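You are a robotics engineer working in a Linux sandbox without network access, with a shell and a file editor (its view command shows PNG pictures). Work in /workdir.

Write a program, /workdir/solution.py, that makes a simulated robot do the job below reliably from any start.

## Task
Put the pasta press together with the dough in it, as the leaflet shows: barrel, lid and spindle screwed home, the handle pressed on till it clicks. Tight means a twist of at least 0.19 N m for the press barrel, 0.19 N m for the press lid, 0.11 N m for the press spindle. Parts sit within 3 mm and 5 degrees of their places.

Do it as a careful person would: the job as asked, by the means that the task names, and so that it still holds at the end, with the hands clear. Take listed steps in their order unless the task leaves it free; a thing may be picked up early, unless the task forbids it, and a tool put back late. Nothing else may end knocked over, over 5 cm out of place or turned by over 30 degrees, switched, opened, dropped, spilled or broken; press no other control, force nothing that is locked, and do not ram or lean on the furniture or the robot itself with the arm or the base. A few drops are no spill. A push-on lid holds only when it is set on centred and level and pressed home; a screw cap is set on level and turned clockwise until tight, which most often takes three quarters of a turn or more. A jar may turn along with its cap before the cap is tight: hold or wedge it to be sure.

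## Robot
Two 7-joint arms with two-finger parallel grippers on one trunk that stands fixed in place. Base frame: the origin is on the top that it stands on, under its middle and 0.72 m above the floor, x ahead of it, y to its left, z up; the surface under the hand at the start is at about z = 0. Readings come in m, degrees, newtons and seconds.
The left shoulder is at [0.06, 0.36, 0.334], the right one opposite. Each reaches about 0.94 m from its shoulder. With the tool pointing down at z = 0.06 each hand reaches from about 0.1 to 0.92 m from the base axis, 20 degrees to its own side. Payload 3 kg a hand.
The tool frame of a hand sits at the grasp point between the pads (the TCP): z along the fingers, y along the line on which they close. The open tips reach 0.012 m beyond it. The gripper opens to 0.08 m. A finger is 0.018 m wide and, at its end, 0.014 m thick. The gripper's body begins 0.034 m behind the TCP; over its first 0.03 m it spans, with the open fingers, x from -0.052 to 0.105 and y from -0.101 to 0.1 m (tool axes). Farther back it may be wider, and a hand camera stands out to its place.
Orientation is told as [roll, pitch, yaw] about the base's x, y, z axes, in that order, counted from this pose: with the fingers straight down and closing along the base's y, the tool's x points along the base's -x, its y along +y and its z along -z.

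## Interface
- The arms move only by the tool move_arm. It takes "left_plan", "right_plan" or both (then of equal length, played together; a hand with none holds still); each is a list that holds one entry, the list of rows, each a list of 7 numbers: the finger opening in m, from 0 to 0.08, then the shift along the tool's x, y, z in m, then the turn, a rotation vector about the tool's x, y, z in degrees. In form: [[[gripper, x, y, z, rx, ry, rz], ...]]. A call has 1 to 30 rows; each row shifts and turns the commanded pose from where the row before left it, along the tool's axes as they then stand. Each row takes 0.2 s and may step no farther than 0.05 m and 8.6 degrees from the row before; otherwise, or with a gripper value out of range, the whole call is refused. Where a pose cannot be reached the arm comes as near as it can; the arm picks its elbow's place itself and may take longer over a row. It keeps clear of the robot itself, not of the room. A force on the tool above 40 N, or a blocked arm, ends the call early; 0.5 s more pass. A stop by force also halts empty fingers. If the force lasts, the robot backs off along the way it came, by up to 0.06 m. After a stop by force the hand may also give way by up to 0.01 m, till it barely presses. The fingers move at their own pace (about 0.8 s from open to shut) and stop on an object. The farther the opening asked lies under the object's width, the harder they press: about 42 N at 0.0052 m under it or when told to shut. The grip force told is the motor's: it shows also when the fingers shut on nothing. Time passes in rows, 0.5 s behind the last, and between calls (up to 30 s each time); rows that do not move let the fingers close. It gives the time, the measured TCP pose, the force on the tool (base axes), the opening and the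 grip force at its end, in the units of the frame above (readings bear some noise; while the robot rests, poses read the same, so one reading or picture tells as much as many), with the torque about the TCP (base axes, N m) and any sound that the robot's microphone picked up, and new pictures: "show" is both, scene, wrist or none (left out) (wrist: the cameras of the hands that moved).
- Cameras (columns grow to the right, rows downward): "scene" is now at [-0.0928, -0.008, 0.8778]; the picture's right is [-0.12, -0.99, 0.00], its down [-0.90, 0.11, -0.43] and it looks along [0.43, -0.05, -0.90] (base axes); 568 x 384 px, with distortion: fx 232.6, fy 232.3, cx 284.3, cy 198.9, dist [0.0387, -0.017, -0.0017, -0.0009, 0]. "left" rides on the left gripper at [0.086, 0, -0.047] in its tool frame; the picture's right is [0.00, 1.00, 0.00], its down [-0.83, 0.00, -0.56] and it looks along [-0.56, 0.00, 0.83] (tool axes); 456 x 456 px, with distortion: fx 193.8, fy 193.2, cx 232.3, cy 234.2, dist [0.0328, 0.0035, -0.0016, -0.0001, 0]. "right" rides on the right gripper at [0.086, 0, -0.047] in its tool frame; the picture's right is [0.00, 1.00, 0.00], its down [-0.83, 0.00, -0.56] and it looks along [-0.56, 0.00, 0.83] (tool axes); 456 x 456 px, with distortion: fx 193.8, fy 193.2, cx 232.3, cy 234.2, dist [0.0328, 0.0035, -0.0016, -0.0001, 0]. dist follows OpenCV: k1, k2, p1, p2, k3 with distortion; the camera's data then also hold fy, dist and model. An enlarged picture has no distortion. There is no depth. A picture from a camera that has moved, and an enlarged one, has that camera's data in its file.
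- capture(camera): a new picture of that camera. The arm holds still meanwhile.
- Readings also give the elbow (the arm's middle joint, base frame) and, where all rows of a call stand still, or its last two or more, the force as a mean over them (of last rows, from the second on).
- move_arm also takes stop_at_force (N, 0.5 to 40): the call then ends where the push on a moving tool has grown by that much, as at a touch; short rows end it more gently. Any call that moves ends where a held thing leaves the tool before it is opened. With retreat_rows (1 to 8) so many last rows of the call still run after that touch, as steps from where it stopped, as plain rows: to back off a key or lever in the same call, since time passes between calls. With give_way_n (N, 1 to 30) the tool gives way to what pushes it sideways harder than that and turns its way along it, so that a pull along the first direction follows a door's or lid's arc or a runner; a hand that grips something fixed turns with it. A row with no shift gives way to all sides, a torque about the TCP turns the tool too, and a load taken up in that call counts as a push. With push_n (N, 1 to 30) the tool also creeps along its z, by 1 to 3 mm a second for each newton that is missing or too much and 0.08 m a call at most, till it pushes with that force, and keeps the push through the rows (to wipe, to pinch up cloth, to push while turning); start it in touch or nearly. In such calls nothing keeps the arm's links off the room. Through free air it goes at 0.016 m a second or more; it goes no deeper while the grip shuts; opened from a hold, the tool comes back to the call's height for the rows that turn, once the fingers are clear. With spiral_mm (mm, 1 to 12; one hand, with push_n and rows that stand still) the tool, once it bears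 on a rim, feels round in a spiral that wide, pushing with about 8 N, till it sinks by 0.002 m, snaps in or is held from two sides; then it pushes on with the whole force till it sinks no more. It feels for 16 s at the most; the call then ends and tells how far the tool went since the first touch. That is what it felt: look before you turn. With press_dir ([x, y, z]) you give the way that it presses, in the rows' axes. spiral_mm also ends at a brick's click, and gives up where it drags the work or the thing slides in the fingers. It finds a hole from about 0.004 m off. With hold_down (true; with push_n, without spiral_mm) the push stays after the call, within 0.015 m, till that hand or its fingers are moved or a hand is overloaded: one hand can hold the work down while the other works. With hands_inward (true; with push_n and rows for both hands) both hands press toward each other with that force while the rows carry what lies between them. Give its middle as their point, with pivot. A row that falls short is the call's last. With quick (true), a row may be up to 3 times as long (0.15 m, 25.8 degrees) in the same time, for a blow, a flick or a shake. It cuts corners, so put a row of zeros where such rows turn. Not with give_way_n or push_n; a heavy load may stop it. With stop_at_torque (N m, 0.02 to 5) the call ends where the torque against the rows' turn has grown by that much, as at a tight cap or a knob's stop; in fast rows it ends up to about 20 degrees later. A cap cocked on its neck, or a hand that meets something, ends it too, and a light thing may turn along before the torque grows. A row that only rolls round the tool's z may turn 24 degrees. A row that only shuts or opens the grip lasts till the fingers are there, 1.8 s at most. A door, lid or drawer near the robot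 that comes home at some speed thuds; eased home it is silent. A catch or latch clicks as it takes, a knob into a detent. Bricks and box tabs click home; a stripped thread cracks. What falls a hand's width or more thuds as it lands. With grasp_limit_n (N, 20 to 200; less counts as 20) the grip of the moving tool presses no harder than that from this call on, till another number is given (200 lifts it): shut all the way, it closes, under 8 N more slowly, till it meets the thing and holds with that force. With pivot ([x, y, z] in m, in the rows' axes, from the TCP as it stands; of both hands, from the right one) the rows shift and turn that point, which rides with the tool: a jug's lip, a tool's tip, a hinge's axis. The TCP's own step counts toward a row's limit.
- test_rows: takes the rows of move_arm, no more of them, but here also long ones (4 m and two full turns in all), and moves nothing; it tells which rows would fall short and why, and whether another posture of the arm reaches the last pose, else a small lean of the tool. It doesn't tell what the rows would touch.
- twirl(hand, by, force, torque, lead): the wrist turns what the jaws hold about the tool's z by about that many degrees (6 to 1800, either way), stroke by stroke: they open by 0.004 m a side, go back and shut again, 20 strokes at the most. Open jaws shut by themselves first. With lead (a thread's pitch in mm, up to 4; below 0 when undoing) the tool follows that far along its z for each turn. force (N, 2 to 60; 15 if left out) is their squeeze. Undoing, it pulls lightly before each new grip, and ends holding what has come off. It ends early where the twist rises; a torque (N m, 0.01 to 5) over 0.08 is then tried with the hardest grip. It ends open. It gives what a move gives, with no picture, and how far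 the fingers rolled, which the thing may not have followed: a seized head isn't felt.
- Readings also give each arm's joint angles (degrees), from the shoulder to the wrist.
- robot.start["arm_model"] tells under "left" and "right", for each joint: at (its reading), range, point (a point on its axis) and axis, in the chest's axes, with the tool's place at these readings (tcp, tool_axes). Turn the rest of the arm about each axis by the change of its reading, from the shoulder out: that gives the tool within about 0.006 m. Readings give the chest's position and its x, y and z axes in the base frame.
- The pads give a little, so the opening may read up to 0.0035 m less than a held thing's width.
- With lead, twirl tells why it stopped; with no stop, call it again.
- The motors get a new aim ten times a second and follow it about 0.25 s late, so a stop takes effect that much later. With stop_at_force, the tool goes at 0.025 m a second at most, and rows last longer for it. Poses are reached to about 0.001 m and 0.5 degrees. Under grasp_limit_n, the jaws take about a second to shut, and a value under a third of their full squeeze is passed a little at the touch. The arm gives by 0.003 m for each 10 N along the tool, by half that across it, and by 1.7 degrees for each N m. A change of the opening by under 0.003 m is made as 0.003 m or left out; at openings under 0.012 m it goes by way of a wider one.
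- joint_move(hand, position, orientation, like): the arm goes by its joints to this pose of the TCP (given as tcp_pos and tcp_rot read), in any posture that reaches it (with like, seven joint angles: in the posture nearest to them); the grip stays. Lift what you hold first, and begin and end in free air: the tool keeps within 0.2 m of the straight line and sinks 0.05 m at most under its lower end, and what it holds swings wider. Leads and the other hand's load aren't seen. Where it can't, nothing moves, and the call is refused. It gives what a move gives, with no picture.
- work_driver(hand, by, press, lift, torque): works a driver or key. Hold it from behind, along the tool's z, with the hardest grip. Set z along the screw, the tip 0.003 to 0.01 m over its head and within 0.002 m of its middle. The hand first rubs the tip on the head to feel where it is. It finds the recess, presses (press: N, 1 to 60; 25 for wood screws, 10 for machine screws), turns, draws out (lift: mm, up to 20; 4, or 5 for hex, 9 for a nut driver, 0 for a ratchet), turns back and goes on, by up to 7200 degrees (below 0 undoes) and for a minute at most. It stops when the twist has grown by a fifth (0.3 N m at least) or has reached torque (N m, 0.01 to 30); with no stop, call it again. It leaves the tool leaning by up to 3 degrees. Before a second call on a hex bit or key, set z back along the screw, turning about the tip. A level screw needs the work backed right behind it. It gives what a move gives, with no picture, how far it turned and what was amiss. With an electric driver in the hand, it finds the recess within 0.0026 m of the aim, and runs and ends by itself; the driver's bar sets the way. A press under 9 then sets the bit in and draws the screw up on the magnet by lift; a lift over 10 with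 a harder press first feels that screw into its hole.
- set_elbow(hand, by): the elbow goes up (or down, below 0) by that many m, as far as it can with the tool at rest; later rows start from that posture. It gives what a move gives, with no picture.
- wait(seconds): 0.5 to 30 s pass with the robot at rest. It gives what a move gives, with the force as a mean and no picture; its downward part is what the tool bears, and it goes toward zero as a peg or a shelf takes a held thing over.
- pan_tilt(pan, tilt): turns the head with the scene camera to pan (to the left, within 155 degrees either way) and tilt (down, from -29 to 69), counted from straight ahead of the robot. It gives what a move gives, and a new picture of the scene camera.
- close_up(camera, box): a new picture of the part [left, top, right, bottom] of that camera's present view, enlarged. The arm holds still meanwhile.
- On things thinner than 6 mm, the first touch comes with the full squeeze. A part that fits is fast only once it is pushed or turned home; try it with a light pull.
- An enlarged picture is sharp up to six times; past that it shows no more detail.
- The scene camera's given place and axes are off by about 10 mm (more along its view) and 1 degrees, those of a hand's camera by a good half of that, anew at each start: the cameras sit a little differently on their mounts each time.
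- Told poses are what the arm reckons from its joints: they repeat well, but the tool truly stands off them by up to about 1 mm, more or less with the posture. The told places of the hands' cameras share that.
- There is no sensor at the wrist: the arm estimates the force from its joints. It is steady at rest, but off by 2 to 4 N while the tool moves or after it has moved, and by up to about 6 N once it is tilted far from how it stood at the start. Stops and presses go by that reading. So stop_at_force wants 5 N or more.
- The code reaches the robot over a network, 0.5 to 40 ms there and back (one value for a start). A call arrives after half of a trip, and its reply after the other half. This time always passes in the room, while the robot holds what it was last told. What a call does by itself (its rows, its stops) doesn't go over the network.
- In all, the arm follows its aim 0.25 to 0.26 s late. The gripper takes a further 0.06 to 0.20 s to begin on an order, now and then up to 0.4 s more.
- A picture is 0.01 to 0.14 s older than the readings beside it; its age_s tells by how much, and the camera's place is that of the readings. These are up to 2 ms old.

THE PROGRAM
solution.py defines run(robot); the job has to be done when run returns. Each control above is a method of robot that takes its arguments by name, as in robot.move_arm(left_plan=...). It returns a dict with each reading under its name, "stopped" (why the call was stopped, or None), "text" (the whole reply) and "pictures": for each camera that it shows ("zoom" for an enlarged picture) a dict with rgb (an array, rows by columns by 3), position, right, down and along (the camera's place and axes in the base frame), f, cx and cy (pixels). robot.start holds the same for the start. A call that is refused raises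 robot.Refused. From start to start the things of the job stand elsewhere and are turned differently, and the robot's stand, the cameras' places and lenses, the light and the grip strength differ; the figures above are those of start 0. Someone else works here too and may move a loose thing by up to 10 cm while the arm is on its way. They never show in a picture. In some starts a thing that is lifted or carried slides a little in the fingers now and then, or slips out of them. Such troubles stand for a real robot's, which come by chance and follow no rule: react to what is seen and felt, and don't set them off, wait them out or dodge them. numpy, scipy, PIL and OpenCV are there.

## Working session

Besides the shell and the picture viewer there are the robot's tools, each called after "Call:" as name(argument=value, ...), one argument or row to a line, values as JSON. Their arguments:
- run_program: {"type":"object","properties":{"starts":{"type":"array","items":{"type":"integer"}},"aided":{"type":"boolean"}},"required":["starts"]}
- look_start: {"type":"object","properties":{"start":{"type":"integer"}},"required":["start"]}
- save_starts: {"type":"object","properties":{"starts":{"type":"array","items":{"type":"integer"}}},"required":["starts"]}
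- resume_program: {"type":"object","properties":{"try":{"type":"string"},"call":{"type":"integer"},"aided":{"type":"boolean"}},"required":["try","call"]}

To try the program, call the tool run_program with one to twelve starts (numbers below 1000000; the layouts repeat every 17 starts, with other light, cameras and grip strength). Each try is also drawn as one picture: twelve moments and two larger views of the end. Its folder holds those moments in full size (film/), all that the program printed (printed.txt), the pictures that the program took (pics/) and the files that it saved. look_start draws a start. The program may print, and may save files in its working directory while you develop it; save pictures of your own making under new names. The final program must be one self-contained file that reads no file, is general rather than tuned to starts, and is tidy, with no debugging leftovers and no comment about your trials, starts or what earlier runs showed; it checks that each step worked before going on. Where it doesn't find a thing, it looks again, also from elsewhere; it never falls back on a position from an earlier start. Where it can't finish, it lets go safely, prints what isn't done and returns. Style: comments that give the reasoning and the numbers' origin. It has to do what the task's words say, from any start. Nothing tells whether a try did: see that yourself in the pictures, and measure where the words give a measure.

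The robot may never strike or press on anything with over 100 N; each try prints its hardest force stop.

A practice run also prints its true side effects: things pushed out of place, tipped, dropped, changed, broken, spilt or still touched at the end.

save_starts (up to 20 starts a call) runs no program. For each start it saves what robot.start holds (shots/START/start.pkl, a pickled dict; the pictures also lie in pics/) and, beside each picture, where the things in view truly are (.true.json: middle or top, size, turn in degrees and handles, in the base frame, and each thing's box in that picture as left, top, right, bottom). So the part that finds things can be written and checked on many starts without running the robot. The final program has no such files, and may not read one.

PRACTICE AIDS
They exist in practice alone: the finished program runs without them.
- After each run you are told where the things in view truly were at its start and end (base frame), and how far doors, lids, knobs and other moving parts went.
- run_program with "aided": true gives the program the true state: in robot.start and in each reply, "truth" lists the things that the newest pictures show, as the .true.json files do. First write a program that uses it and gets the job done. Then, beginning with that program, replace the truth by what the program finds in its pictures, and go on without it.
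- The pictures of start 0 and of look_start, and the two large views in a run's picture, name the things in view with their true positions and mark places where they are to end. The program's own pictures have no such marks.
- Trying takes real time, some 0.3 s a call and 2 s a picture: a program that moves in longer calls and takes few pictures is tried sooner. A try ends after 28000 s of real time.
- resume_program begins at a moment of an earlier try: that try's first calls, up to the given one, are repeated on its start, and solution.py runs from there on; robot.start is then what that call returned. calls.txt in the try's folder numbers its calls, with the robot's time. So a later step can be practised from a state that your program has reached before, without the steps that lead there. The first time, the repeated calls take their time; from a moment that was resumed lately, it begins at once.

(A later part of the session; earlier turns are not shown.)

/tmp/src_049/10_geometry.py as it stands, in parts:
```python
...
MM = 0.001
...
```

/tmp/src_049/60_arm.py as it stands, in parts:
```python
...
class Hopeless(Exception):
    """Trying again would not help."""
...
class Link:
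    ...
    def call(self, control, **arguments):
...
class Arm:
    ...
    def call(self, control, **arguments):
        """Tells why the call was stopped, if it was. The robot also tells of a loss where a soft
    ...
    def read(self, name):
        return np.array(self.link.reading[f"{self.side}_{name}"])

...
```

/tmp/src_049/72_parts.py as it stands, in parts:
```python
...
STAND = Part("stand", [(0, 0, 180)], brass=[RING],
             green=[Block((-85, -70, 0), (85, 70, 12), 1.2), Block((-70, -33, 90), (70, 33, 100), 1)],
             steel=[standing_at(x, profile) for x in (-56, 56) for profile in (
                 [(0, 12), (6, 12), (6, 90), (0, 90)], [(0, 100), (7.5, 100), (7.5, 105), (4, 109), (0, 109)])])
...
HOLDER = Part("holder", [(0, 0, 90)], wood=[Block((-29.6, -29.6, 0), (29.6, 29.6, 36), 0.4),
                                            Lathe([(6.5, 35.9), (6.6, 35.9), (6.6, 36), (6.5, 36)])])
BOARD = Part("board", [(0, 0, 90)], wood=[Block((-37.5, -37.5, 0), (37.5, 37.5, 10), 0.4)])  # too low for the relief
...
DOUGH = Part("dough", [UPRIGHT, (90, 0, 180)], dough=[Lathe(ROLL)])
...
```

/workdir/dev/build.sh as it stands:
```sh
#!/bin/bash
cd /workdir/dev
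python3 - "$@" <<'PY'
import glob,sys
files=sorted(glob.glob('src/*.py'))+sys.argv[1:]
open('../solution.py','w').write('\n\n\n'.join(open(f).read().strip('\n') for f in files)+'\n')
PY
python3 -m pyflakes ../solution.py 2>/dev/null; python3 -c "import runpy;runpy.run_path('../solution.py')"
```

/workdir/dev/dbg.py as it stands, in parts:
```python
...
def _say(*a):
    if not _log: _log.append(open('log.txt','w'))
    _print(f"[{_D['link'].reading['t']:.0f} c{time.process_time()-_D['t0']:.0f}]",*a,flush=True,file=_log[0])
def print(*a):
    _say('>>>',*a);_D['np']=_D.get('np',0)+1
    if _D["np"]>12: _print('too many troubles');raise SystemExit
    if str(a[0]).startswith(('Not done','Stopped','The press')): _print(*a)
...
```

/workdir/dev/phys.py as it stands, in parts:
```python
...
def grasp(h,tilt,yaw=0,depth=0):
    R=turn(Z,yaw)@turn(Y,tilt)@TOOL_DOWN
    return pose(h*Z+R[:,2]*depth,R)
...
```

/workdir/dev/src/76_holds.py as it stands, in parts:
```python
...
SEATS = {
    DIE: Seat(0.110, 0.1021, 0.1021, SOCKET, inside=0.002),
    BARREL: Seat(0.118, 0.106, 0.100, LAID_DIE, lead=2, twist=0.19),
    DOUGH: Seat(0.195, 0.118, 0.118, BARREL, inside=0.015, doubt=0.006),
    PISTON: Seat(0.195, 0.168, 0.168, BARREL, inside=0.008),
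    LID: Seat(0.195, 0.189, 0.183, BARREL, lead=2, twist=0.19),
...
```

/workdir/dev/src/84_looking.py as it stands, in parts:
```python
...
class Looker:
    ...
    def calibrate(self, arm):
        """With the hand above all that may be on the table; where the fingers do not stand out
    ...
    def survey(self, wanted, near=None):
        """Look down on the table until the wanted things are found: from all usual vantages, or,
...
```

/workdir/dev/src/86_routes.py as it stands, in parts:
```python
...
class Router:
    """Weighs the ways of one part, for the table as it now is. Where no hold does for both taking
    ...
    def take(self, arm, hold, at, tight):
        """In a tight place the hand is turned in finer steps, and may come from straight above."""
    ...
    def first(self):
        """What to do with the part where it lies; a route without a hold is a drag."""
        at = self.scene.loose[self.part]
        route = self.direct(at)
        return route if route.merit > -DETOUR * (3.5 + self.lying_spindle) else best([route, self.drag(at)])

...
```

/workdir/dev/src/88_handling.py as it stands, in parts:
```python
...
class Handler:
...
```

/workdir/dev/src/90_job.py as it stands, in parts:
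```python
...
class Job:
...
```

```bash
cd /workdir/dev; cat > x9.py <<'E'
# ---- development: how the jaws close on the dough
def _work(self):
    for arm in self.mover.arms: self.looker.calibrate(arm)
    self.looker.survey([STAND, HOLDER, *SEATS, BOARD]); self.mover.floor=0.0
    route=Router(self.mover,DOUGH).first()
    def grip(h,arm,part,hold):
        def row(ws,e=0,**o):
            arm.link.call('move_arm',**{arm.side+'_plan':[[[w*MM,0,0,e*MM*(-1)**(i+1),0,0,0] for i,w in enumerate(ws)]]},**o)
            r=arm.link.reading
            return f"{arm.opening/MM:.1f}/{arm.squeeze:.1f}{'!' if r['stopped'] else ''}"
        W=hold.width/MM
        _say('TRIAL width',W,'aslant',round(abs(hold.grasp[2,2]),2))
        for name,a in (('test_rows',{arm.side+'_plan':[[[0.05,0,0,0,0,0,0]]]}),('capture',{'camera':'scene'})):
            try:
                t=arm.link.reading['t']; r=getattr(arm.link.robot,name)(**a)
                _say('PROBE',name,sorted(r)[:30],r.get('t',0)-t)
            except Exception as e: _say('PROBE',name,e)
        for n in range(12):
            for v in ('still4','move3','move4','ramp3','far3','move2'):
                s=float(v[-1]); a=W-s
                out=[row([W+(14 if v=='far3' else 4)]*2)]
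                if v in('still4','far3'): out+=[row([a]*2)]
                if v[:4]=='move': out+=[row([a]*4,0.6)]
                if v=='ramp3': out+=[row(list(np.linspace(W+3,a,8))+[a]*2,0.6)]
                if arm.opening/MM<a-1.5: out+=['OVER',row([W+4]*2)]
                else: out+=[row([a]*6,0.6)]
                _say('TRIAL',v,*out)
                row([W+10])
        raise Hopeless('done')
    Handler.grip=grip
    for _ in range(3):
        self.handler.take(DOUGH,route)
        route=Router(self.mover,DOUGH).first()
Job.work=_work
Job.leave=lambda s:None
E
./build.sh dbg.py x9.py; cat > /tmp/an.py <<'E'
import re,sys,glob,collections,numpy as np
for d in sorted(glob.glob(f'/workdir/runs/{sys.argv[1]}_start*')):
    L=[l.split('TRIAL')[1].split() for l in open(d+'/log.txt') if 'TRIAL' in l]
    if not L: continue
    print(d[-9:],L[0])
    by=collections.defaultdict(list)
    for l in L[1:]:
        a,b=l[2],l[-1]
        same=abs(float(a.split('/')[0])-float(b.split('/')[0]))<0.5
        by[l[0]].append(a+('' if same or 'OVER' in l else '>'+b))
    for k,v in by.items(): print('  ',k,*v)
E
```

```text
(no output)
```

Call:
run_program(
  starts=[8500,8508,8501,8503],
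  aided=true,
)

```text
start 8500: the program ran to its end; ended at 504 s after 380 calls; force stops 0; side effects: pp dough broken; picture: runs/053_start8500/film.png
truly, at the start (base frame, m): pasta press stand middle [0.389, -0.037, 0.055], turned -11.0 degrees; bronze pasta die middle [0.307, 0.162, 0.008], turned 10.0 degrees; pasta dough middle [0.444, 0.216, 0.025], turned -94.0 degrees; press piston middle [0.247, 0.04, 0.013], turned 76.0 degrees; press barrel middle [0.184, 0.125, 0.026], turned 20.0 degrees; press lid middle [0.218, -0.228, 0.017], turned 100.0 degrees; press spindle middle [0.505, -0.192, 0.011], turned 117.0 degrees; press handle middle [0.179, -0.098, 0.01], turned 156.0 degrees; window handle middle [0.829, -0.194, 0.607], turned to 0.0 degrees (shut 0.0, open 90.0); pasta press leaflet middle [0.643, 0.084, 0.118], turned -92.0 degrees; drying rod middle [0.35, 0.309, 0.017], turned -90.0 degrees; drying rod middle [0.348, 0.349, 0.017], turned -90.0 degrees; drying rod middle [0.355, 0.389, 0.017], turned -90.0 degrees; dough board middle [0.42, 0.16, 0.005], turned -86.0 degrees; drying rod middle [0.345, 0.269, 0.017], turned -90.0 degrees; rod rest middle [0.35, 0.388, 0.01], turned -90.0 degrees
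truly, at the end (base frame, m): pasta press stand middle [0.389, -0.037, 0.055], turned -11.0 degrees; bronze pasta die middle [0.307, 0.162, 0.008], turned 10.0 degrees; pasta dough middle [0.444, 0.215, 0.025], turned -94.0 degrees; press piston middle [0.247, 0.04, 0.013], turned 76.0 degrees; press barrel middle [0.184, 0.125, 0.026], turned 20.0 degrees; press lid middle [0.218, -0.228, 0.017], turned 100.0 degrees; press handle middle [0.179, -0.098, 0.01], turned 156.0 degrees; dough board middle [0.42, 0.159, 0.005], turned -87.0 degrees; drying rod middle [0.345, 0.269, 0.017], turned -90.0 degrees; drying rod middle [0.35, 0.309, 0.017], turned -90.0 degrees; drying rod middle [0.348, 0.349, 0.017], turned -90.0 degrees; drying rod middle [0.355, 0.389, 0.017], turned -90.0 degrees; rod rest middle [0.35, 0.388, 0.01], turned -90.0 degrees; pasta press leaflet middle [0.643, 0.084, 0.118], turned -92.0 degrees; drying rod middle [0.351, 0.429, 0.017], turned -90.0 degrees; drying rod middle [0.346, 0.469, 0.017], turned -90.0 degrees
truly, parts that move: window handle turns from 0 (shut) to 90 (open) degrees: 0 at the start, 0 to 0 on the way, 0 at the end
Stopped: done.
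Not done: die, barrel, dough, piston, lid, spindle, handle

start 8508: the program ran to its end; ended at 504 s after 373 calls; force stops 0; side effects: pp dough broken; picture: runs/053_start8508/film.png
truly, at the start (base frame, m): pasta press stand middle [0.36, -0.085, 0.055], turned 180.0 degrees; bronze pasta die middle [0.304, 0.069, 0.008], turned -113.0 degrees; pasta dough middle [0.433, -0.201, 0.025], turned -29.0 degrees; press piston middle [0.178, 0.096, 0.013], turned 12.0 degrees; press barrel middle [0.144, 0.006, 0.026], turned -163.0 degrees; press lid middle [0.261, -0.306, 0.017], turned -29.0 degrees; press spindle middle [0.077, -0.122, 0.01], turned 157.0 degrees; press handle middle [0.187, -0.183, 0.01], turned -178.0 degrees; drip pan middle [0.428, -0.49, 0.013], turned -90.0 degrees; notched rail middle [0.322, -0.49, 0.036], turned -90.0 degrees; spindle holder middle [0.36, -0.28, 0.018], turned -90.0 degrees; pasta press leaflet middle [0.609, -0.138, 0.118], turned -91.0 degrees; notched rail middle [0.267, -0.49, 0.036], turned -90.0 degrees; rail holder middle [0.265, -0.49, 0.01], turned -90.0 degrees; dough board middle [0.42, 0.06, 0.005], turned -86.0 degrees
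truly, at the end (base frame, m): pasta press stand middle [0.36, -0.085, 0.055], turned 180.0 degrees; bronze pasta die middle [0.304, 0.069, 0.008], turned -113.0 degrees; pasta dough middle [0.433, -0.201, 0.025], turned -25.0 degrees; press piston middle [0.178, 0.096, 0.013], turned 12.0 degrees; press barrel middle [0.144, 0.006, 0.026], turned -163.0 degrees; press lid middle [0.261, -0.306, 0.017], turned -29.0 degrees; press spindle middle [0.077, -0.122, 0.01], turned 157.0 degrees; press handle middle [0.187, -0.183, 0.01], turned -178.0 degrees; spindle holder middle [0.36, -0.28, 0.018], turned -90.0 degrees; pasta press leaflet middle [0.609, -0.138, 0.118], turned -91.0 degrees; dough board middle [0.42, 0.06, 0.005], turned -86.0 degrees; drip pan middle [0.428, -0.49, 0.013], turned -90.0 degrees; notched rail middle [0.322, -0.49, 0.036], turned -90.0 degrees; rack handle middle [0.209, -0.43, 0.045], turned 0.0 degrees; notched rail middle [0.267, -0.49, 0.036], turned -90.0 degrees; rail holder middle [0.265, -0.49, 0.01], turned -90.0 degrees
Stopped: done.
Not done: die, barrel, dough, piston, lid, spindle, handle

start 8501: the program ran to its end; ended at 521 s after 378 calls; force stops 0; side effects: pp dough broken; picture: runs/053_start8501/film.png
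truly, at the start (base frame, m): pasta press stand middle [0.413, 0.015, 0.055], turned -175.0 degrees; bronze pasta die middle [0.127, 0.097, 0.008], turned 121.0 degrees; pasta dough middle [0.456, -0.104, 0.025], turned 119.0 degrees; press piston middle [0.102, -0.008, 0.013], turned 5.0 degrees; press barrel middle [0.267, 0.146, 0.026], turned 98.0 degrees; press lid middle [0.233, -0.218, 0.017], turned -118.0 degrees; press spindle middle [0.183, -0.174, 0.011], turned -83.0 degrees; press handle middle [0.132, -0.095, 0.01], turned -169.0 degrees; spindle holder middle [0.36, -0.18, 0.018], turned -90.0 degrees; drip pan middle [0.428, -0.39, 0.013], turned -90.0 degrees; pasta press leaflet middle [0.654, 0.042, 0.118], turned -90.0 degrees; notched rail middle [0.322, -0.39, 0.036], turned -90.0 degrees; notched rail middle [0.267, -0.39, 0.036], turned -90.0 degrees; rack handle middle [0.209, -0.33, 0.045], turned 0.0 degrees; dough board middle [0.42, 0.16, 0.005], turned -86.0 degrees; rail holder middle [0.265, -0.39, 0.01], turned -90.0 degrees
truly, at the end (base frame, m): pasta press stand middle [0.413, 0.015, 0.055], turned -175.0 degrees; bronze pasta die middle [0.127, 0.097, 0.008], turned 121.0 degrees; pasta dough middle [0.452, -0.104, 0.025], turned 118.0 degrees; press piston middle [0.102, -0.008, 0.013], turned 5.0 degrees; press barrel middle [0.267, 0.146, 0.026], turned 98.0 degrees; press lid middle [0.233, -0.218, 0.017], turned -118.0 degrees; press spindle middle [0.183, -0.174, 0.011], turned -83.0 degrees; press handle middle [0.132, -0.095, 0.01], turned -169.0 degrees; spindle holder middle [0.36, -0.18, 0.018], turned -90.0 degrees; pasta press leaflet middle [0.654, 0.042, 0.118], turned -90.0 degrees; dough board middle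 [0.42, 0.16, 0.005], turned -86.0 degrees; drip pan middle [0.428, -0.39, 0.013], turned -90.0 degrees; notched rail middle [0.322, -0.39, 0.036], turned -90.0 degrees; rack handle middle [0.209, -0.33, 0.045], turned 0.0 degrees; notched rail middle [0.267, -0.39, 0.036], turned -90.0 degrees; rail holder middle [0.265, -0.39, 0.01], turned -90.0 degrees
Stopped: done.
Not done: die, barrel, dough, piston, lid, spindle, handle

start 8503: the program ran to its end; ended at 505 s after 381 calls; force stops 0; side effects: none; picture: runs/053_start8503/film.png
truly, at the start (base frame, m): pasta press stand middle [0.353, 0.007, 0.055], turned -93.0 degrees; bronze pasta die middle [0.27, -0.211, 0.008], turned 174.0 degrees; pasta dough middle [0.471, 0.093, 0.025], turned -87.0 degrees; press piston middle [0.229, 0.083, 0.013], turned 67.0 degrees; press barrel middle [0.108, 0.083, 0.026], turned -52.0 degrees; press lid middle [0.199, -0.219, 0.017], turned -75.0 degrees; press spindle middle [0.453, -0.055, 0.016], turned -36.0 degrees; press handle middle [0.14, -0.064, 0.01], turned 8.0 degrees; spindle holder middle [0.36, -0.18, 0.018], turned -90.0 degrees; pasta press leaflet middle [0.64, 0.034, 0.118], turned -93.0 degrees; dough board middle [0.42, 0.16, 0.005], turned -86.0 degrees; drying rod middle [0.35, 0.309, 0.017], turned -90.0 degrees; drying rod middle [0.345, 0.269, 0.017], turned -90.0 degrees; drip pan middle [0.428, -0.39, 0.013], turned -90.0 degrees; drying rod middle [0.348, 0.349, 0.017], turned -90.0 degrees; drying rod middle [0.355, 0.389, 0.017], turned -90.0 degrees
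truly, at the end (base frame, m): pasta press stand middle [0.353, 0.007, 0.055], turned -93.0 degrees; bronze pasta die middle [0.27, -0.211, 0.008], turned 174.0 degrees; pasta dough middle [0.471, 0.097, 0.025], turned -87.0 degrees; press piston middle [0.229, 0.083, 0.013], turned 67.0 degrees; press barrel middle [0.108, 0.083, 0.026], turned -52.0 degrees; press lid middle [0.199, -0.219, 0.017], turned -75.0 degrees; press spindle middle [0.453, -0.055, 0.016], turned -36.0 degrees; press handle middle [0.14, -0.064, 0.01], turned 8.0 degrees; dough board middle [0.42, 0.16, 0.005], turned -86.0 degrees; pasta press leaflet middle [0.64, 0.034, 0.118], turned -93.0 degrees; drying rod middle [0.345, 0.269, 0.017], turned -90.0 degrees; drying rod middle [0.35, 0.309, 0.017], turned -90.0 degrees; drying rod middle [0.348, 0.349, 0.017], turned -90.0 degrees; spindle holder middle [0.36, -0.18, 0.018], turned -90.0 degrees; drying rod middle [0.355, 0.389, 0.017], turned -90.0 degrees; rod rest middle [0.35, 0.388, 0.01], turned -90.0 degrees
Stopped: done.
Not done: die, barrel, dough, piston, lid, spindle, handle
```

```bash
cd /workdir; python3 /tmp/an.py 053 | cut -c1-230; grep PROBE runs/053_start8500/log.txt | cut -c1-400
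```

```text
start8500 ['width', '34.8', 'aslant', '1.0']
   still4 31.5/2.6>30.6/1.5! 31.1/1.2 30.8/0.0 29.2/2.1 29.2/2.3 30.8/0.2 31.1/0.6 29.2/2.4 29.2/2.4 31.1/0.9 29.2/2.5 30.6/1.4
   move3 32.2/1.7 32.9/0.0 32.2/0.0 32.2/0.0 32.2/0.0 32.0/0.1 32.0/0.1 32.2/0.1 31.5/0.5 32.0/0.1 32.2/0.2 31.7/0.4
   move4 30.6/1.5! 31.3/1.1 29.2/2.9 29.2/2.3 29.2/2.8 31.5/2.6 29.2/2.7 29.2/2.5 30.6/0.8 29.2/2.1 29.2/1.9 31.5/2.7
   ramp3 32.7/0.0 33.1/0.0 33.1/0.1 33.4/0.0 31.5/1.0 32.7/0.0 33.1/0.0 33.1/0.1 32.7/0.0 33.4/0.1 33.4/0.1 32.7/0.0
   far3 31.7/0.4 32.9/0.1 32.2/0.0 32.2/0.2 31.7/1.1 31.7/0.8 32.2/0.2 32.2/0.1 31.7/0.7 32.2/0.0 31.5/0.5 31.7/0.2
   move2 32.9/0.0 32.9/0.1 33.1/0.0 33.4/0.1 32.7/0.0 32.9/0.0 33.1/0.0 33.1/0.1 32.9/0.0 33.4/0.1 32.4/0.0 32.7/0.2
start8501 ['width', '34.8', 'aslant', '0.91']
   still4 30.6/4.1! 29.7/2.3! 29.4/2.4 29.4/2.3 29.4/2.3! 29.4/2.7 29.4/3.4 29.4/2.3! 29.2/3.0 29.4/2.7! 29.4/1.9 29.4/2.3!
   move3 32.2/1.9 31.7/0.9 31.7/0.7 31.5/1.2 31.7/0.4 31.5/1.1 31.5/1.3 31.7/1.0 31.5/1.0 31.7/1.1 31.5/0.4 31.5/1.3
   move4 30.6/0.1! 30.8/1.5! 31.1/2.3! 30.8/1.0! 30.8/0.8! 30.8/1.1! 30.8/1.0! 30.8/1.1! 30.6/0.8! 30.8/1.4! 30.8/1.0! 30.8/1.0!
   ramp3 32.9/0.1 32.9/0.0 32.9/0.1 32.9/0.1 32.9/0.1 32.9/0.1 32.9/0.0 32.9/0.2 32.7/0.1 32.9/0.0 32.9/0.0 32.9/0.1
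   far3 32.2/1.0 32.2/0.7 32.2/1.0 32.0/1.0 32.2/0.8 32.0/0.9 32.0/1.0 32.2/0.6 32.0/0.9 32.0/0.6 32.0/0.3 32.0/0.2
   move2 33.1/0.0 33.1/0.1 33.1/0.1 32.9/0.0 33.1/0.1 32.9/0.0 32.9/0.0 33.1/0.1 32.9/0.2 32.9/0.1 32.9/0.0 33.1/0.0
start8503 ['width', '34.8', 'aslant', '1.0']
   still4 30.4/3.4! 31.0/2.9 31.0/2.3 31.2/2.9 31.0/2.6 31.0/2.3 31.0/2.4 31.0/2.4 31.0/2.4 30.6/2.3! 30.4/3.1! 31.0/1.8
   move3 31.9/1.7! 31.7/2.7! 31.2/2.4! 31.2/2.0! 31.5/1.8! 31.5/2.1! 31.5/2.3! 31.5/2.4! 31.5/1.6! 31.9/1.7! 31.7/1.9! 30.6/1.9
   move4 31.5/2.2 31.0/2.9 31.0/2.5 30.6/3.0! 31.0/2.4 31.0/2.3 31.0/2.4 31.0/2.0 31.0/2.5 28.8/5.3! 31.0/1.5 31.0/1.9
   ramp3 31.5/2.6! 31.5/2.1 31.5/2.5 31.0/2.8! 31.5/2.3 31.5/1.9! 31.5/1.7 31.5/2.5 31.9/2.3 30.8/2.1 30.8/2.4 30.8/1.8
   far3 31.9/2.2! 31.9/1.7 31.9/1.1 31.2/2.5! 31.9/1.6 31.9/1.7 31.9/2.0 31.9/1.7 31.9/0.9 31.9/0.9 32.1/0.9 31.9/1.1
   move2 31.5/2.3 31.5/2.0 31.5/2.5 31.5/2.4 31.5/2.1 31.5/2.0 31.5/2.2 31.5/2.6 33.2/1.1 33.2/0.6 32.6/1.0 33.0/0.7
start8508 ['width', '34.8', 'aslant', '1.0']
   still4 31.7/2.0 30.7/0.9 31.2/0.6 31.2/0.0 31.2/0.0 31.2/0.3 30.5/0.8 31.0/1.2 31.2/0.2 31.2/0.1 31.2/0.0 31.2/0.0
   move3 32.2/2.2 31.7/0.0 32.2/0.1 32.2/0.0 32.4/0.0 31.2/0.0 31.4/0.0 31.9/0.0 32.2/0.0 32.2/0.1 32.2/0.0 32.4/0.1
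   move4 24.7/14.0! 31.0/1.3 31.2/0.4 31.2/0.2 31.2/0.1 31.2/0.0 30.7/0.9 31.2/0.6 31.2/0.2 31.2/0.1 31.2/0.1 31.2/0.1
   ramp3 32.4/0.2 33.1/0.0 33.1/0.1 33.4/0.0 33.4/0.2 33.4/0.0 32.6/0.0 33.1/0.0 33.1/0.1 33.1/0.1 33.4/0.0 33.4/0.1
   far3 31.4/0.1 31.9/0.1 32.2/0.1 32.4/0.1 32.4/0.0 31.2/0.1 31.7/0.1 32.2/0.0 32.2/0.0 32.2/0.0 32.4/0.0 32.4/0.1
   move2 32.4/0.0 33.1/0.0 33.1/0.1 33.4/0.1 33.4/0.0 32.4/0.0 32.6/0.1 33.1/0.1 33.1/0.0 33.1/0.0 33.4/0.0 33.4/0.0
[126 c62] PROBE test_rows ['every row is in reach', 'pictures', 'stopped', 'text', 'truth'] -125.7
[126 c62] PROBE capture ['pictures', 'stopped', 'taken', 'text', 'truth'] -125.7
```

```bash
cd /workdir/dev; python3 - <<'E'
s=open('x9.py').read()
a=s.index("        for name,a in"); b=s.index("        raise Hopeless")
s=s[:a]+'''        V={'near3':(4,3,0),'far3':(14,3,0),'farmove3':(14,3,0.6),'vfar3':(34,3,0),'far2.4':(14,2.4,0),'nearmove3':(4,3,0.6),'near2.4':(4,2.4,0)}
        names=list(V)
        for n in range(12):
            for v in names[1:]+names[:1]:
                o,s,e=V[v]; a=W-s
                out=[row([W+o]*2),row([a]*(4 if e else 2),e)]
                if arm.opening/MM<a-1.2: out+=['OVER',row([W+4]*2)]
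                else: out+=[row([a]*4,0.6)]
                _say('TRIAL',v,*out)
                row([W+10])
'''+s[b:]
open('x9.py','w').write(s)
E
./build.sh dbg.py x9.py
```

```text
(no output)
```

Call:
run_program(
  starts=[8500,8508,8501,8503,8516,8504],
  aided=true,
)

```text
start 8500: the program ran to its end; ended at 545 s after 422 calls; force stops 0; side effects: none; picture: runs/054_start8500/film.png
truly, at the start (base frame, m): pasta press stand middle [0.389, -0.037, 0.055], turned -11.0 degrees; bronze pasta die middle [0.307, 0.162, 0.008], turned 10.0 degrees; pasta dough middle [0.444, 0.216, 0.025], turned -94.0 degrees; press piston middle [0.247, 0.04, 0.013], turned 76.0 degrees; press barrel middle [0.184, 0.125, 0.026], turned 20.0 degrees; press lid middle [0.218, -0.228, 0.017], turned 100.0 degrees; press spindle middle [0.505, -0.192, 0.011], turned 117.0 degrees; press handle middle [0.179, -0.098, 0.01], turned 156.0 degrees; window handle middle [0.829, -0.194, 0.607], turned to 0.0 degrees (shut 0.0, open 90.0); pasta press leaflet middle [0.643, 0.084, 0.118], turned -92.0 degrees; drying rod middle [0.35, 0.309, 0.017], turned -90.0 degrees; drying rod middle [0.348, 0.349, 0.017], turned -90.0 degrees; drying rod middle [0.355, 0.389, 0.017], turned -90.0 degrees; dough board middle [0.42, 0.16, 0.005], turned -86.0 degrees; drying rod middle [0.345, 0.269, 0.017], turned -90.0 degrees; rod rest middle [0.35, 0.388, 0.01], turned -90.0 degrees
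truly, at the end (base frame, m): pasta press stand middle [0.389, -0.037, 0.055], turned -11.0 degrees; bronze pasta die middle [0.307, 0.162, 0.008], turned 10.0 degrees; pasta dough middle [0.445, 0.217, 0.025], turned -94.0 degrees; press piston middle [0.247, 0.04, 0.013], turned 76.0 degrees; press barrel middle [0.184, 0.125, 0.026], turned 20.0 degrees; press lid middle [0.218, -0.228, 0.017], turned 100.0 degrees; press handle middle [0.179, -0.098, 0.01], turned 156.0 degrees; dough board middle [0.42, 0.16, 0.005], turned -86.0 degrees; drying rod middle [0.345, 0.269, 0.017], turned -90.0 degrees; drying rod middle [0.35, 0.309, 0.017], turned -90.0 degrees; drying rod middle [0.348, 0.349, 0.017], turned -90.0 degrees; drying rod middle [0.355, 0.389, 0.017], turned -90.0 degrees; rod rest middle [0.35, 0.388, 0.01], turned -90.0 degrees; drying rod middle [0.351, 0.429, 0.017], turned -90.0 degrees; pasta press leaflet middle [0.643, 0.084, 0.118], turned -92.0 degrees; drying rod middle [0.346, 0.469, 0.017], turned -90.0 degrees
truly, parts that move: window handle turns from 0 (shut) to 90 (open) degrees: 0 at the start, 0 to 0 on the way, 0 at the end
Stopped: done.
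Not done: die, barrel, dough, piston, lid, spindle, handle

start 8508: the program ran to its end; ended at 515 s after 421 calls; force stops 0; side effects: none; picture: runs/054_start8508/film.png
truly, at the start (base frame, m): pasta press stand middle [0.36, -0.085, 0.055], turned 180.0 degrees; bronze pasta die middle [0.304, 0.069, 0.008], turned -113.0 degrees; pasta dough middle [0.433, -0.201, 0.025], turned -29.0 degrees; press piston middle [0.178, 0.096, 0.013], turned 12.0 degrees; press barrel middle [0.144, 0.006, 0.026], turned -163.0 degrees; press lid middle [0.261, -0.306, 0.017], turned -29.0 degrees; press spindle middle [0.077, -0.122, 0.01], turned 157.0 degrees; press handle middle [0.187, -0.183, 0.01], turned -178.0 degrees; drip pan middle [0.428, -0.49, 0.013], turned -90.0 degrees; notched rail middle [0.322, -0.49, 0.036], turned -90.0 degrees; spindle holder middle [0.36, -0.28, 0.018], turned -90.0 degrees; pasta press leaflet middle [0.609, -0.138, 0.118], turned -91.0 degrees; notched rail middle [0.267, -0.49, 0.036], turned -90.0 degrees; rail holder middle [0.265, -0.49, 0.01], turned -90.0 degrees; dough board middle [0.42, 0.06, 0.005], turned -86.0 degrees
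truly, at the end (base frame, m): pasta press stand middle [0.36, -0.085, 0.055], turned 180.0 degrees; bronze pasta die middle [0.304, 0.069, 0.008], turned -113.0 degrees; pasta dough middle [0.433, -0.201, 0.025], turned -27.0 degrees; press piston middle [0.178, 0.096, 0.013], turned 12.0 degrees; press barrel middle [0.144, 0.006, 0.026], turned -163.0 degrees; press lid middle [0.261, -0.306, 0.017], turned -29.0 degrees; press spindle middle [0.077, -0.122, 0.01], turned 157.0 degrees; press handle middle [0.187, -0.183, 0.01], turned -178.0 degrees; spindle holder middle [0.36, -0.28, 0.018], turned -90.0 degrees; pasta press leaflet middle [0.609, -0.138, 0.118], turned -91.0 degrees; dough board middle [0.42, 0.06, 0.005], turned -86.0 degrees; drip pan middle [0.428, -0.49, 0.013], turned -90.0 degrees; notched rail middle [0.322, -0.49, 0.036], turned -90.0 degrees; rack handle middle [0.209, -0.43, 0.045], turned 0.0 degrees; notched rail middle [0.267, -0.49, 0.036], turned -90.0 degrees; rail holder middle [0.265, -0.49, 0.01], turned -90.0 degrees
Stopped: done.
Not done: die, barrel, dough, piston, lid, spindle, handle

start 8501: the program ran to its end; ended at 538 s after 429 calls; force stops 0; side effects: none; picture: runs/054_start8501/film.png
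truly, at the start (base frame, m): pasta press stand middle [0.413, 0.015, 0.055], turned -175.0 degrees; bronze pasta die middle [0.127, 0.097, 0.008], turned 121.0 degrees; pasta dough middle [0.456, -0.104, 0.025], turned 119.0 degrees; press piston middle [0.102, -0.008, 0.013], turned 5.0 degrees; press barrel middle [0.267, 0.146, 0.026], turned 98.0 degrees; press lid middle [0.233, -0.218, 0.017], turned -118.0 degrees; press spindle middle [0.183, -0.174, 0.011], turned -83.0 degrees; press handle middle [0.132, -0.095, 0.01], turned -169.0 degrees; spindle holder middle [0.36, -0.18, 0.018], turned -90.0 degrees; drip pan middle [0.428, -0.39, 0.013], turned -90.0 degrees; pasta press leaflet middle [0.654, 0.042, 0.118], turned -90.0 degrees; notched rail middle [0.322, -0.39, 0.036], turned -90.0 degrees; notched rail middle [0.267, -0.39, 0.036], turned -90.0 degrees; rack handle middle [0.209, -0.33, 0.045], turned 0.0 degrees; dough board middle [0.42, 0.16, 0.005], turned -86.0 degrees; rail holder middle [0.265, -0.39, 0.01], turned -90.0 degrees
truly, at the end (base frame, m): pasta press stand middle [0.413, 0.015, 0.055], turned -175.0 degrees; bronze pasta die middle [0.127, 0.097, 0.008], turned 121.0 degrees; pasta dough middle [0.455, -0.106, 0.025], turned 116.0 degrees; press piston middle [0.102, -0.008, 0.013], turned 5.0 degrees; press barrel middle [0.267, 0.146, 0.026], turned 98.0 degrees; press lid middle [0.233, -0.218, 0.017], turned -118.0 degrees; press spindle middle [0.183, -0.174, 0.011], turned -83.0 degrees; press handle middle [0.132, -0.095, 0.01], turned -169.0 degrees; spindle holder middle [0.36, -0.18, 0.018], turned -90.0 degrees; pasta press leaflet middle [0.654, 0.042, 0.118], turned -90.0 degrees; dough board middle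 [0.42, 0.16, 0.005], turned -86.0 degrees; drip pan middle [0.428, -0.39, 0.013], turned -90.0 degrees; notched rail middle [0.322, -0.39, 0.036], turned -90.0 degrees; rack handle middle [0.209, -0.33, 0.045], turned 0.0 degrees; notched rail middle [0.267, -0.39, 0.036], turned -90.0 degrees; rail holder middle [0.265, -0.39, 0.01], turned -90.0 degrees
Stopped: done.
Not done: die, barrel, dough, piston, lid, spindle, handle

start 8503: the program ran to its end; ended at 535 s after 429 calls; force stops 0; side effects: none; picture: runs/054_start8503/film.png
truly, at the start (base frame, m): pasta press stand middle [0.353, 0.007, 0.055], turned -93.0 degrees; bronze pasta die middle [0.27, -0.211, 0.008], turned 174.0 degrees; pasta dough middle [0.471, 0.093, 0.025], turned -87.0 degrees; press piston middle [0.229, 0.083, 0.013], turned 67.0 degrees; press barrel middle [0.108, 0.083, 0.026], turned -52.0 degrees; press lid middle [0.199, -0.219, 0.017], turned -75.0 degrees; press spindle middle [0.453, -0.055, 0.016], turned -36.0 degrees; press handle middle [0.14, -0.064, 0.01], turned 8.0 degrees; spindle holder middle [0.36, -0.18, 0.018], turned -90.0 degrees; pasta press leaflet middle [0.64, 0.034, 0.118], turned -93.0 degrees; dough board middle [0.42, 0.16, 0.005], turned -86.0 degrees; drying rod middle [0.35, 0.309, 0.017], turned -90.0 degrees; drying rod middle [0.345, 0.269, 0.017], turned -90.0 degrees; drip pan middle [0.428, -0.39, 0.013], turned -90.0 degrees; drying rod middle [0.348, 0.349, 0.017], turned -90.0 degrees; drying rod middle [0.355, 0.389, 0.017], turned -90.0 degrees
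truly, at the end (base frame, m): pasta press stand middle [0.353, 0.007, 0.055], turned -93.0 degrees; bronze pasta die middle [0.27, -0.211, 0.008], turned 174.0 degrees; pasta dough middle [0.469, 0.093, 0.025], turned -86.0 degrees; press piston middle [0.229, 0.083, 0.013], turned 67.0 degrees; press barrel middle [0.108, 0.083, 0.026], turned -52.0 degrees; press lid middle [0.199, -0.219, 0.017], turned -75.0 degrees; press spindle middle [0.453, -0.055, 0.016], turned -36.0 degrees; press handle middle [0.14, -0.064, 0.01], turned 8.0 degrees; dough board middle [0.42, 0.16, 0.005], turned -86.0 degrees; pasta press leaflet middle [0.64, 0.034, 0.118], turned -93.0 degrees; drying rod middle [0.345, 0.269, 0.017], turned -90.0 degrees; drying rod middle [0.35, 0.309, 0.017], turned -90.0 degrees; drying rod middle [0.348, 0.349, 0.017], turned -90.0 degrees; spindle holder middle [0.36, -0.18, 0.018], turned -90.0 degrees; drying rod middle [0.355, 0.389, 0.017], turned -90.0 degrees; rod rest middle [0.35, 0.388, 0.01], turned -90.0 degrees
Stopped: done.
Not done: die, barrel, dough, piston, lid, spindle, handle

start 8516: the program ran to its end; ended at 515 s after 418 calls; force stops 0; side effects: none; picture: runs/054_start8516/film.png
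truly, at the start (base frame, m): pasta press stand middle [0.362, -0.135, 0.055], turned -16.0 degrees; bronze pasta die middle [0.279, 0.091, 0.008], turned 78.0 degrees; pasta dough middle [0.173, 0.096, 0.025], turned -18.0 degrees; press piston middle [0.143, -0.016, 0.013], turned 68.0 degrees; press barrel middle [0.143, -0.123, 0.026], turned 106.0 degrees; press lid middle [0.139, -0.245, 0.017], turned 36.0 degrees; press spindle middle [0.27, 0.019, 0.011], turned 65.0 degrees; press handle middle [0.215, -0.146, 0.01], turned -87.0 degrees; pasta press leaflet middle [0.612, -0.154, 0.118], turned -87.0 degrees; dough board middle [0.42, 0.06, 0.005], turned -86.0 degrees; drying rod middle [0.345, 0.169, 0.017], turned -90.0 degrees; spindle holder middle [0.36, -0.28, 0.018], turned -90.0 degrees; drying rod middle [0.35, 0.209, 0.017], turned -90.0 degrees; drying rod middle [0.348, 0.249, 0.017], turned -90.0 degrees; drying rod middle [0.355, 0.289, 0.017], turned -90.0 degrees; rod rest middle [0.35, 0.288, 0.01], turned -90.0 degrees
truly, at the end (base frame, m): pasta press stand middle [0.362, -0.135, 0.055], turned -16.0 degrees; bronze pasta die middle [0.279, 0.091, 0.008], turned 78.0 degrees; pasta dough middle [0.174, 0.096, 0.025], turned -18.0 degrees; press piston middle [0.143, -0.016, 0.013], turned 68.0 degrees; press barrel middle [0.143, -0.123, 0.026], turned 106.0 degrees; press lid middle [0.139, -0.245, 0.017], turned 36.0 degrees; press spindle middle [0.27, 0.019, 0.011], turned 65.0 degrees; press handle middle [0.215, -0.146, 0.01], turned -87.0 degrees; drying rod middle [0.345, 0.169, 0.017], turned -90.0 degrees; drying rod middle [0.35, 0.209, 0.017], turned -90.0 degrees; drying rod middle [0.348, 0.249, 0.017], turned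 -90.0 degrees; dough board middle [0.42, 0.06, 0.005], turned -86.0 degrees; rod rest middle [0.35, 0.288, 0.01], turned -90.0 degrees; drying rod middle [0.355, 0.289, 0.017], turned -90.0 degrees; drying rod middle [0.351, 0.329, 0.017], turned -90.0 degrees; drying rod middle [0.346, 0.369, 0.017], turned -90.0 degrees
Stopped: done.
Not done: die, barrel, dough, piston, lid, spindle, handle

start 8504: the program ran to its end; ended at 505 s after 419 calls; force stops 0; side effects: none; picture: runs/054_start8504/film.png
truly, at the start (base frame, m): pasta press stand middle [0.315, 0.084, 0.055], turned -90.0 degrees; bronze pasta die middle [0.191, 0.17, 0.008], turned 145.0 degrees; pasta dough middle [0.473, 0.118, 0.025], turned 101.0 degrees; press piston middle [0.449, -0.029, 0.013], turned 153.0 degrees; press barrel middle [0.143, 0.071, 0.026], turned 123.0 degrees; press lid middle [0.265, 0.278, 0.017], turned -47.0 degrees; press spindle middle [0.471, -0.112, 0.011], turned 49.0 degrees; press handle middle [0.231, -0.092, 0.01], turned -61.0 degrees; pasta press leaflet middle [0.657, 0.092, 0.118], turned -91.0 degrees; dough board middle [0.42, 0.26, 0.005], turned -86.0 degrees; spindle holder middle [0.36, -0.08, 0.018], turned -90.0 degrees; drying rod middle [0.345, 0.369, 0.017], turned -90.0 degrees; drip pan middle [0.428, -0.29, 0.013], turned -90.0 degrees; drying rod middle [0.35, 0.409, 0.017], turned -90.0 degrees; notched rail middle [0.322, -0.29, 0.036], turned -90.0 degrees; drying rod middle [0.348, 0.449, 0.017], turned -90.0 degrees
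truly, at the end (base frame, m): pasta press stand middle [0.315, 0.084, 0.055], turned -90.0 degrees; bronze pasta die middle [0.191, 0.17, 0.008], turned 145.0 degrees; pasta dough middle [0.471, 0.119, 0.025], turned 94.0 degrees; press piston middle [0.449, -0.029, 0.013], turned 153.0 degrees; press barrel middle [0.143, 0.071, 0.026], turned 123.0 degrees; press lid middle [0.265, 0.278, 0.017], turned -47.0 degrees; press spindle middle [0.471, -0.112, 0.011], turned 49.0 degrees; press handle middle [0.231, -0.092, 0.01], turned -61.0 degrees; dough board middle [0.42, 0.26, 0.005], turned -86.0 degrees; pasta press leaflet middle [0.657, 0.092, 0.118], turned -91.0 degrees; spindle holder middle [0.36, -0.08, 0.018], turned -90.0 degrees; drying rod middle [0.345, 0.369, 0.017], turned -90.0 degrees; drying rod middle [0.35, 0.409, 0.017], turned -90.0 degrees; drying rod middle [0.348, 0.449, 0.017], turned -90.0 degrees; drying rod middle [0.355, 0.489, 0.017], turned -90.0 degrees; rod rest middle [0.35, 0.488, 0.01], turned -90.0 degrees
Stopped: done.
Not done: die, barrel, dough, piston, lid, spindle, handle
```

```bash
cd /workdir; cat > /tmp/an2.py <<'E'
import re,sys,glob,collections,numpy as np
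by=collections.defaultdict(list)
for d in sorted(glob.glob(f'/workdir/runs/{sys.argv[1]}_start*')):
    L=[l.split('TRIAL')[1].split() for l in open(d+'/log.txt') if 'TRIAL' in l]
    if not L: continue
    print(d[-4:],L[0][-1],'first round:',*[l[0]+':'+l[2] for l in L[1:8]])
    for l in L[1:]:
        w,f=map(float,l[2].strip('!').split('/'))
        w2,f2=map(float,l[-1].strip('!').split('/'))
        by[l[0]].append((w,f,'!' in l[2],'OVER' in l,'OVER' not in l and abs(w-w2)>0.6,'OVER' not in l and f2<=1.3))
        if w<29.5 or w>34 or ('OVER' not in l and (w2<30 or w2>34)): print('     odd',*l)
for k,v in by.items():
    v=np.array(v,float); print(k,len(v),'stop %d over %d later-change %d light %d'%tuple(v[:,2:].sum(0)),'F',np.percentile(v[:,1],[10,50,90,100]).round(1))
E
python3 /tmp/an2.py 054 | cut -c1-230
```

```text
8500 1.0 first round: far3:29.9/5.0! farmove3:32.2/1.6 vfar3:31.7/1.8! far2.4:31.5/3.0 nearmove3:31.7/1.4! near2.4:31.3/2.9 near3:26.0/16.0!
     odd near3 39.3/0.1 26.0/16.0! OVER 38.6/0.1
8501 0.91 first round: far3:31.5/2.2! farmove3:32.0/2.1! vfar3:30.6/2.7! far2.4:31.5/1.7! nearmove3:32.0/2.0 near2.4:32.2/1.4! near3:31.7/2.4!
     odd nearmove3 38.9/0.0 26.7/3.2! OVER 39.3/0.1
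8503 1.0 first round: far3:30.8/2.8! farmove3:30.8/3.7! vfar3:32.1/1.5 far2.4:32.3/1.6! nearmove3:31.9/1.7! near2.4:32.8/0.1 near3:31.7/1.2!
     odd far2.4 48.4/0.0 32.6/0.1 26.4/12.2
8504 1.0 first round: far3:31.3/2.7! farmove3:31.0/2.9! vfar3:31.3/3.0! far2.4:32.5/1.8 nearmove3:32.2/1.8 near2.4:32.5/1.8 near3:32.2/2.1
     odd far2.4 48.4/0.0 27.3/15.3! OVER 38.7/0.0
8508 1.0 first round: far3:31.9/2.0! farmove3:31.9/2.0! vfar3:31.9/1.7! far2.4:32.4/1.7! nearmove3:31.9/1.9 near2.4:32.4/1.6! near3:32.2/2.0
     odd far3 49.0/0.1 28.8/24.1! OVER 38.4/0.1
8516 0.9 first round: far3:31.9/2.4! farmove3:26.0/14.2! vfar3:32.1/1.8 far2.4:32.1/0.0 nearmove3:32.1/0.2 near2.4:32.1/0.1 near3:32.1/0.0
     odd farmove3 49.2/0.1 26.0/14.2! OVER 38.6/0.0
far3 72 stop 9 over 11 later-change 0 light 41 F [ 0.   0.6  2.5 24.1]
farmove3 72 stop 10 over 12 later-change 0 light 44 F [ 0.   0.7  2.3 14.2]
vfar3 72 stop 8 over 11 later-change 1 light 44 F [0.  0.4 2.4 4.1]
far2.4 72 stop 7 over 2 later-change 1 light 54 F [ 0.   0.2  1.7 15.3]
nearmove3 72 stop 5 over 3 later-change 1 light 50 F [0.  0.5 2.3 5. ]
near2.4 72 stop 3 over 5 later-change 1 light 58 F [0.  0.1 1.8 2.9]
near3 72 stop 5 over 1 later-change 0 light 52 F [ 0.   0.4  2.1 16. ]
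```

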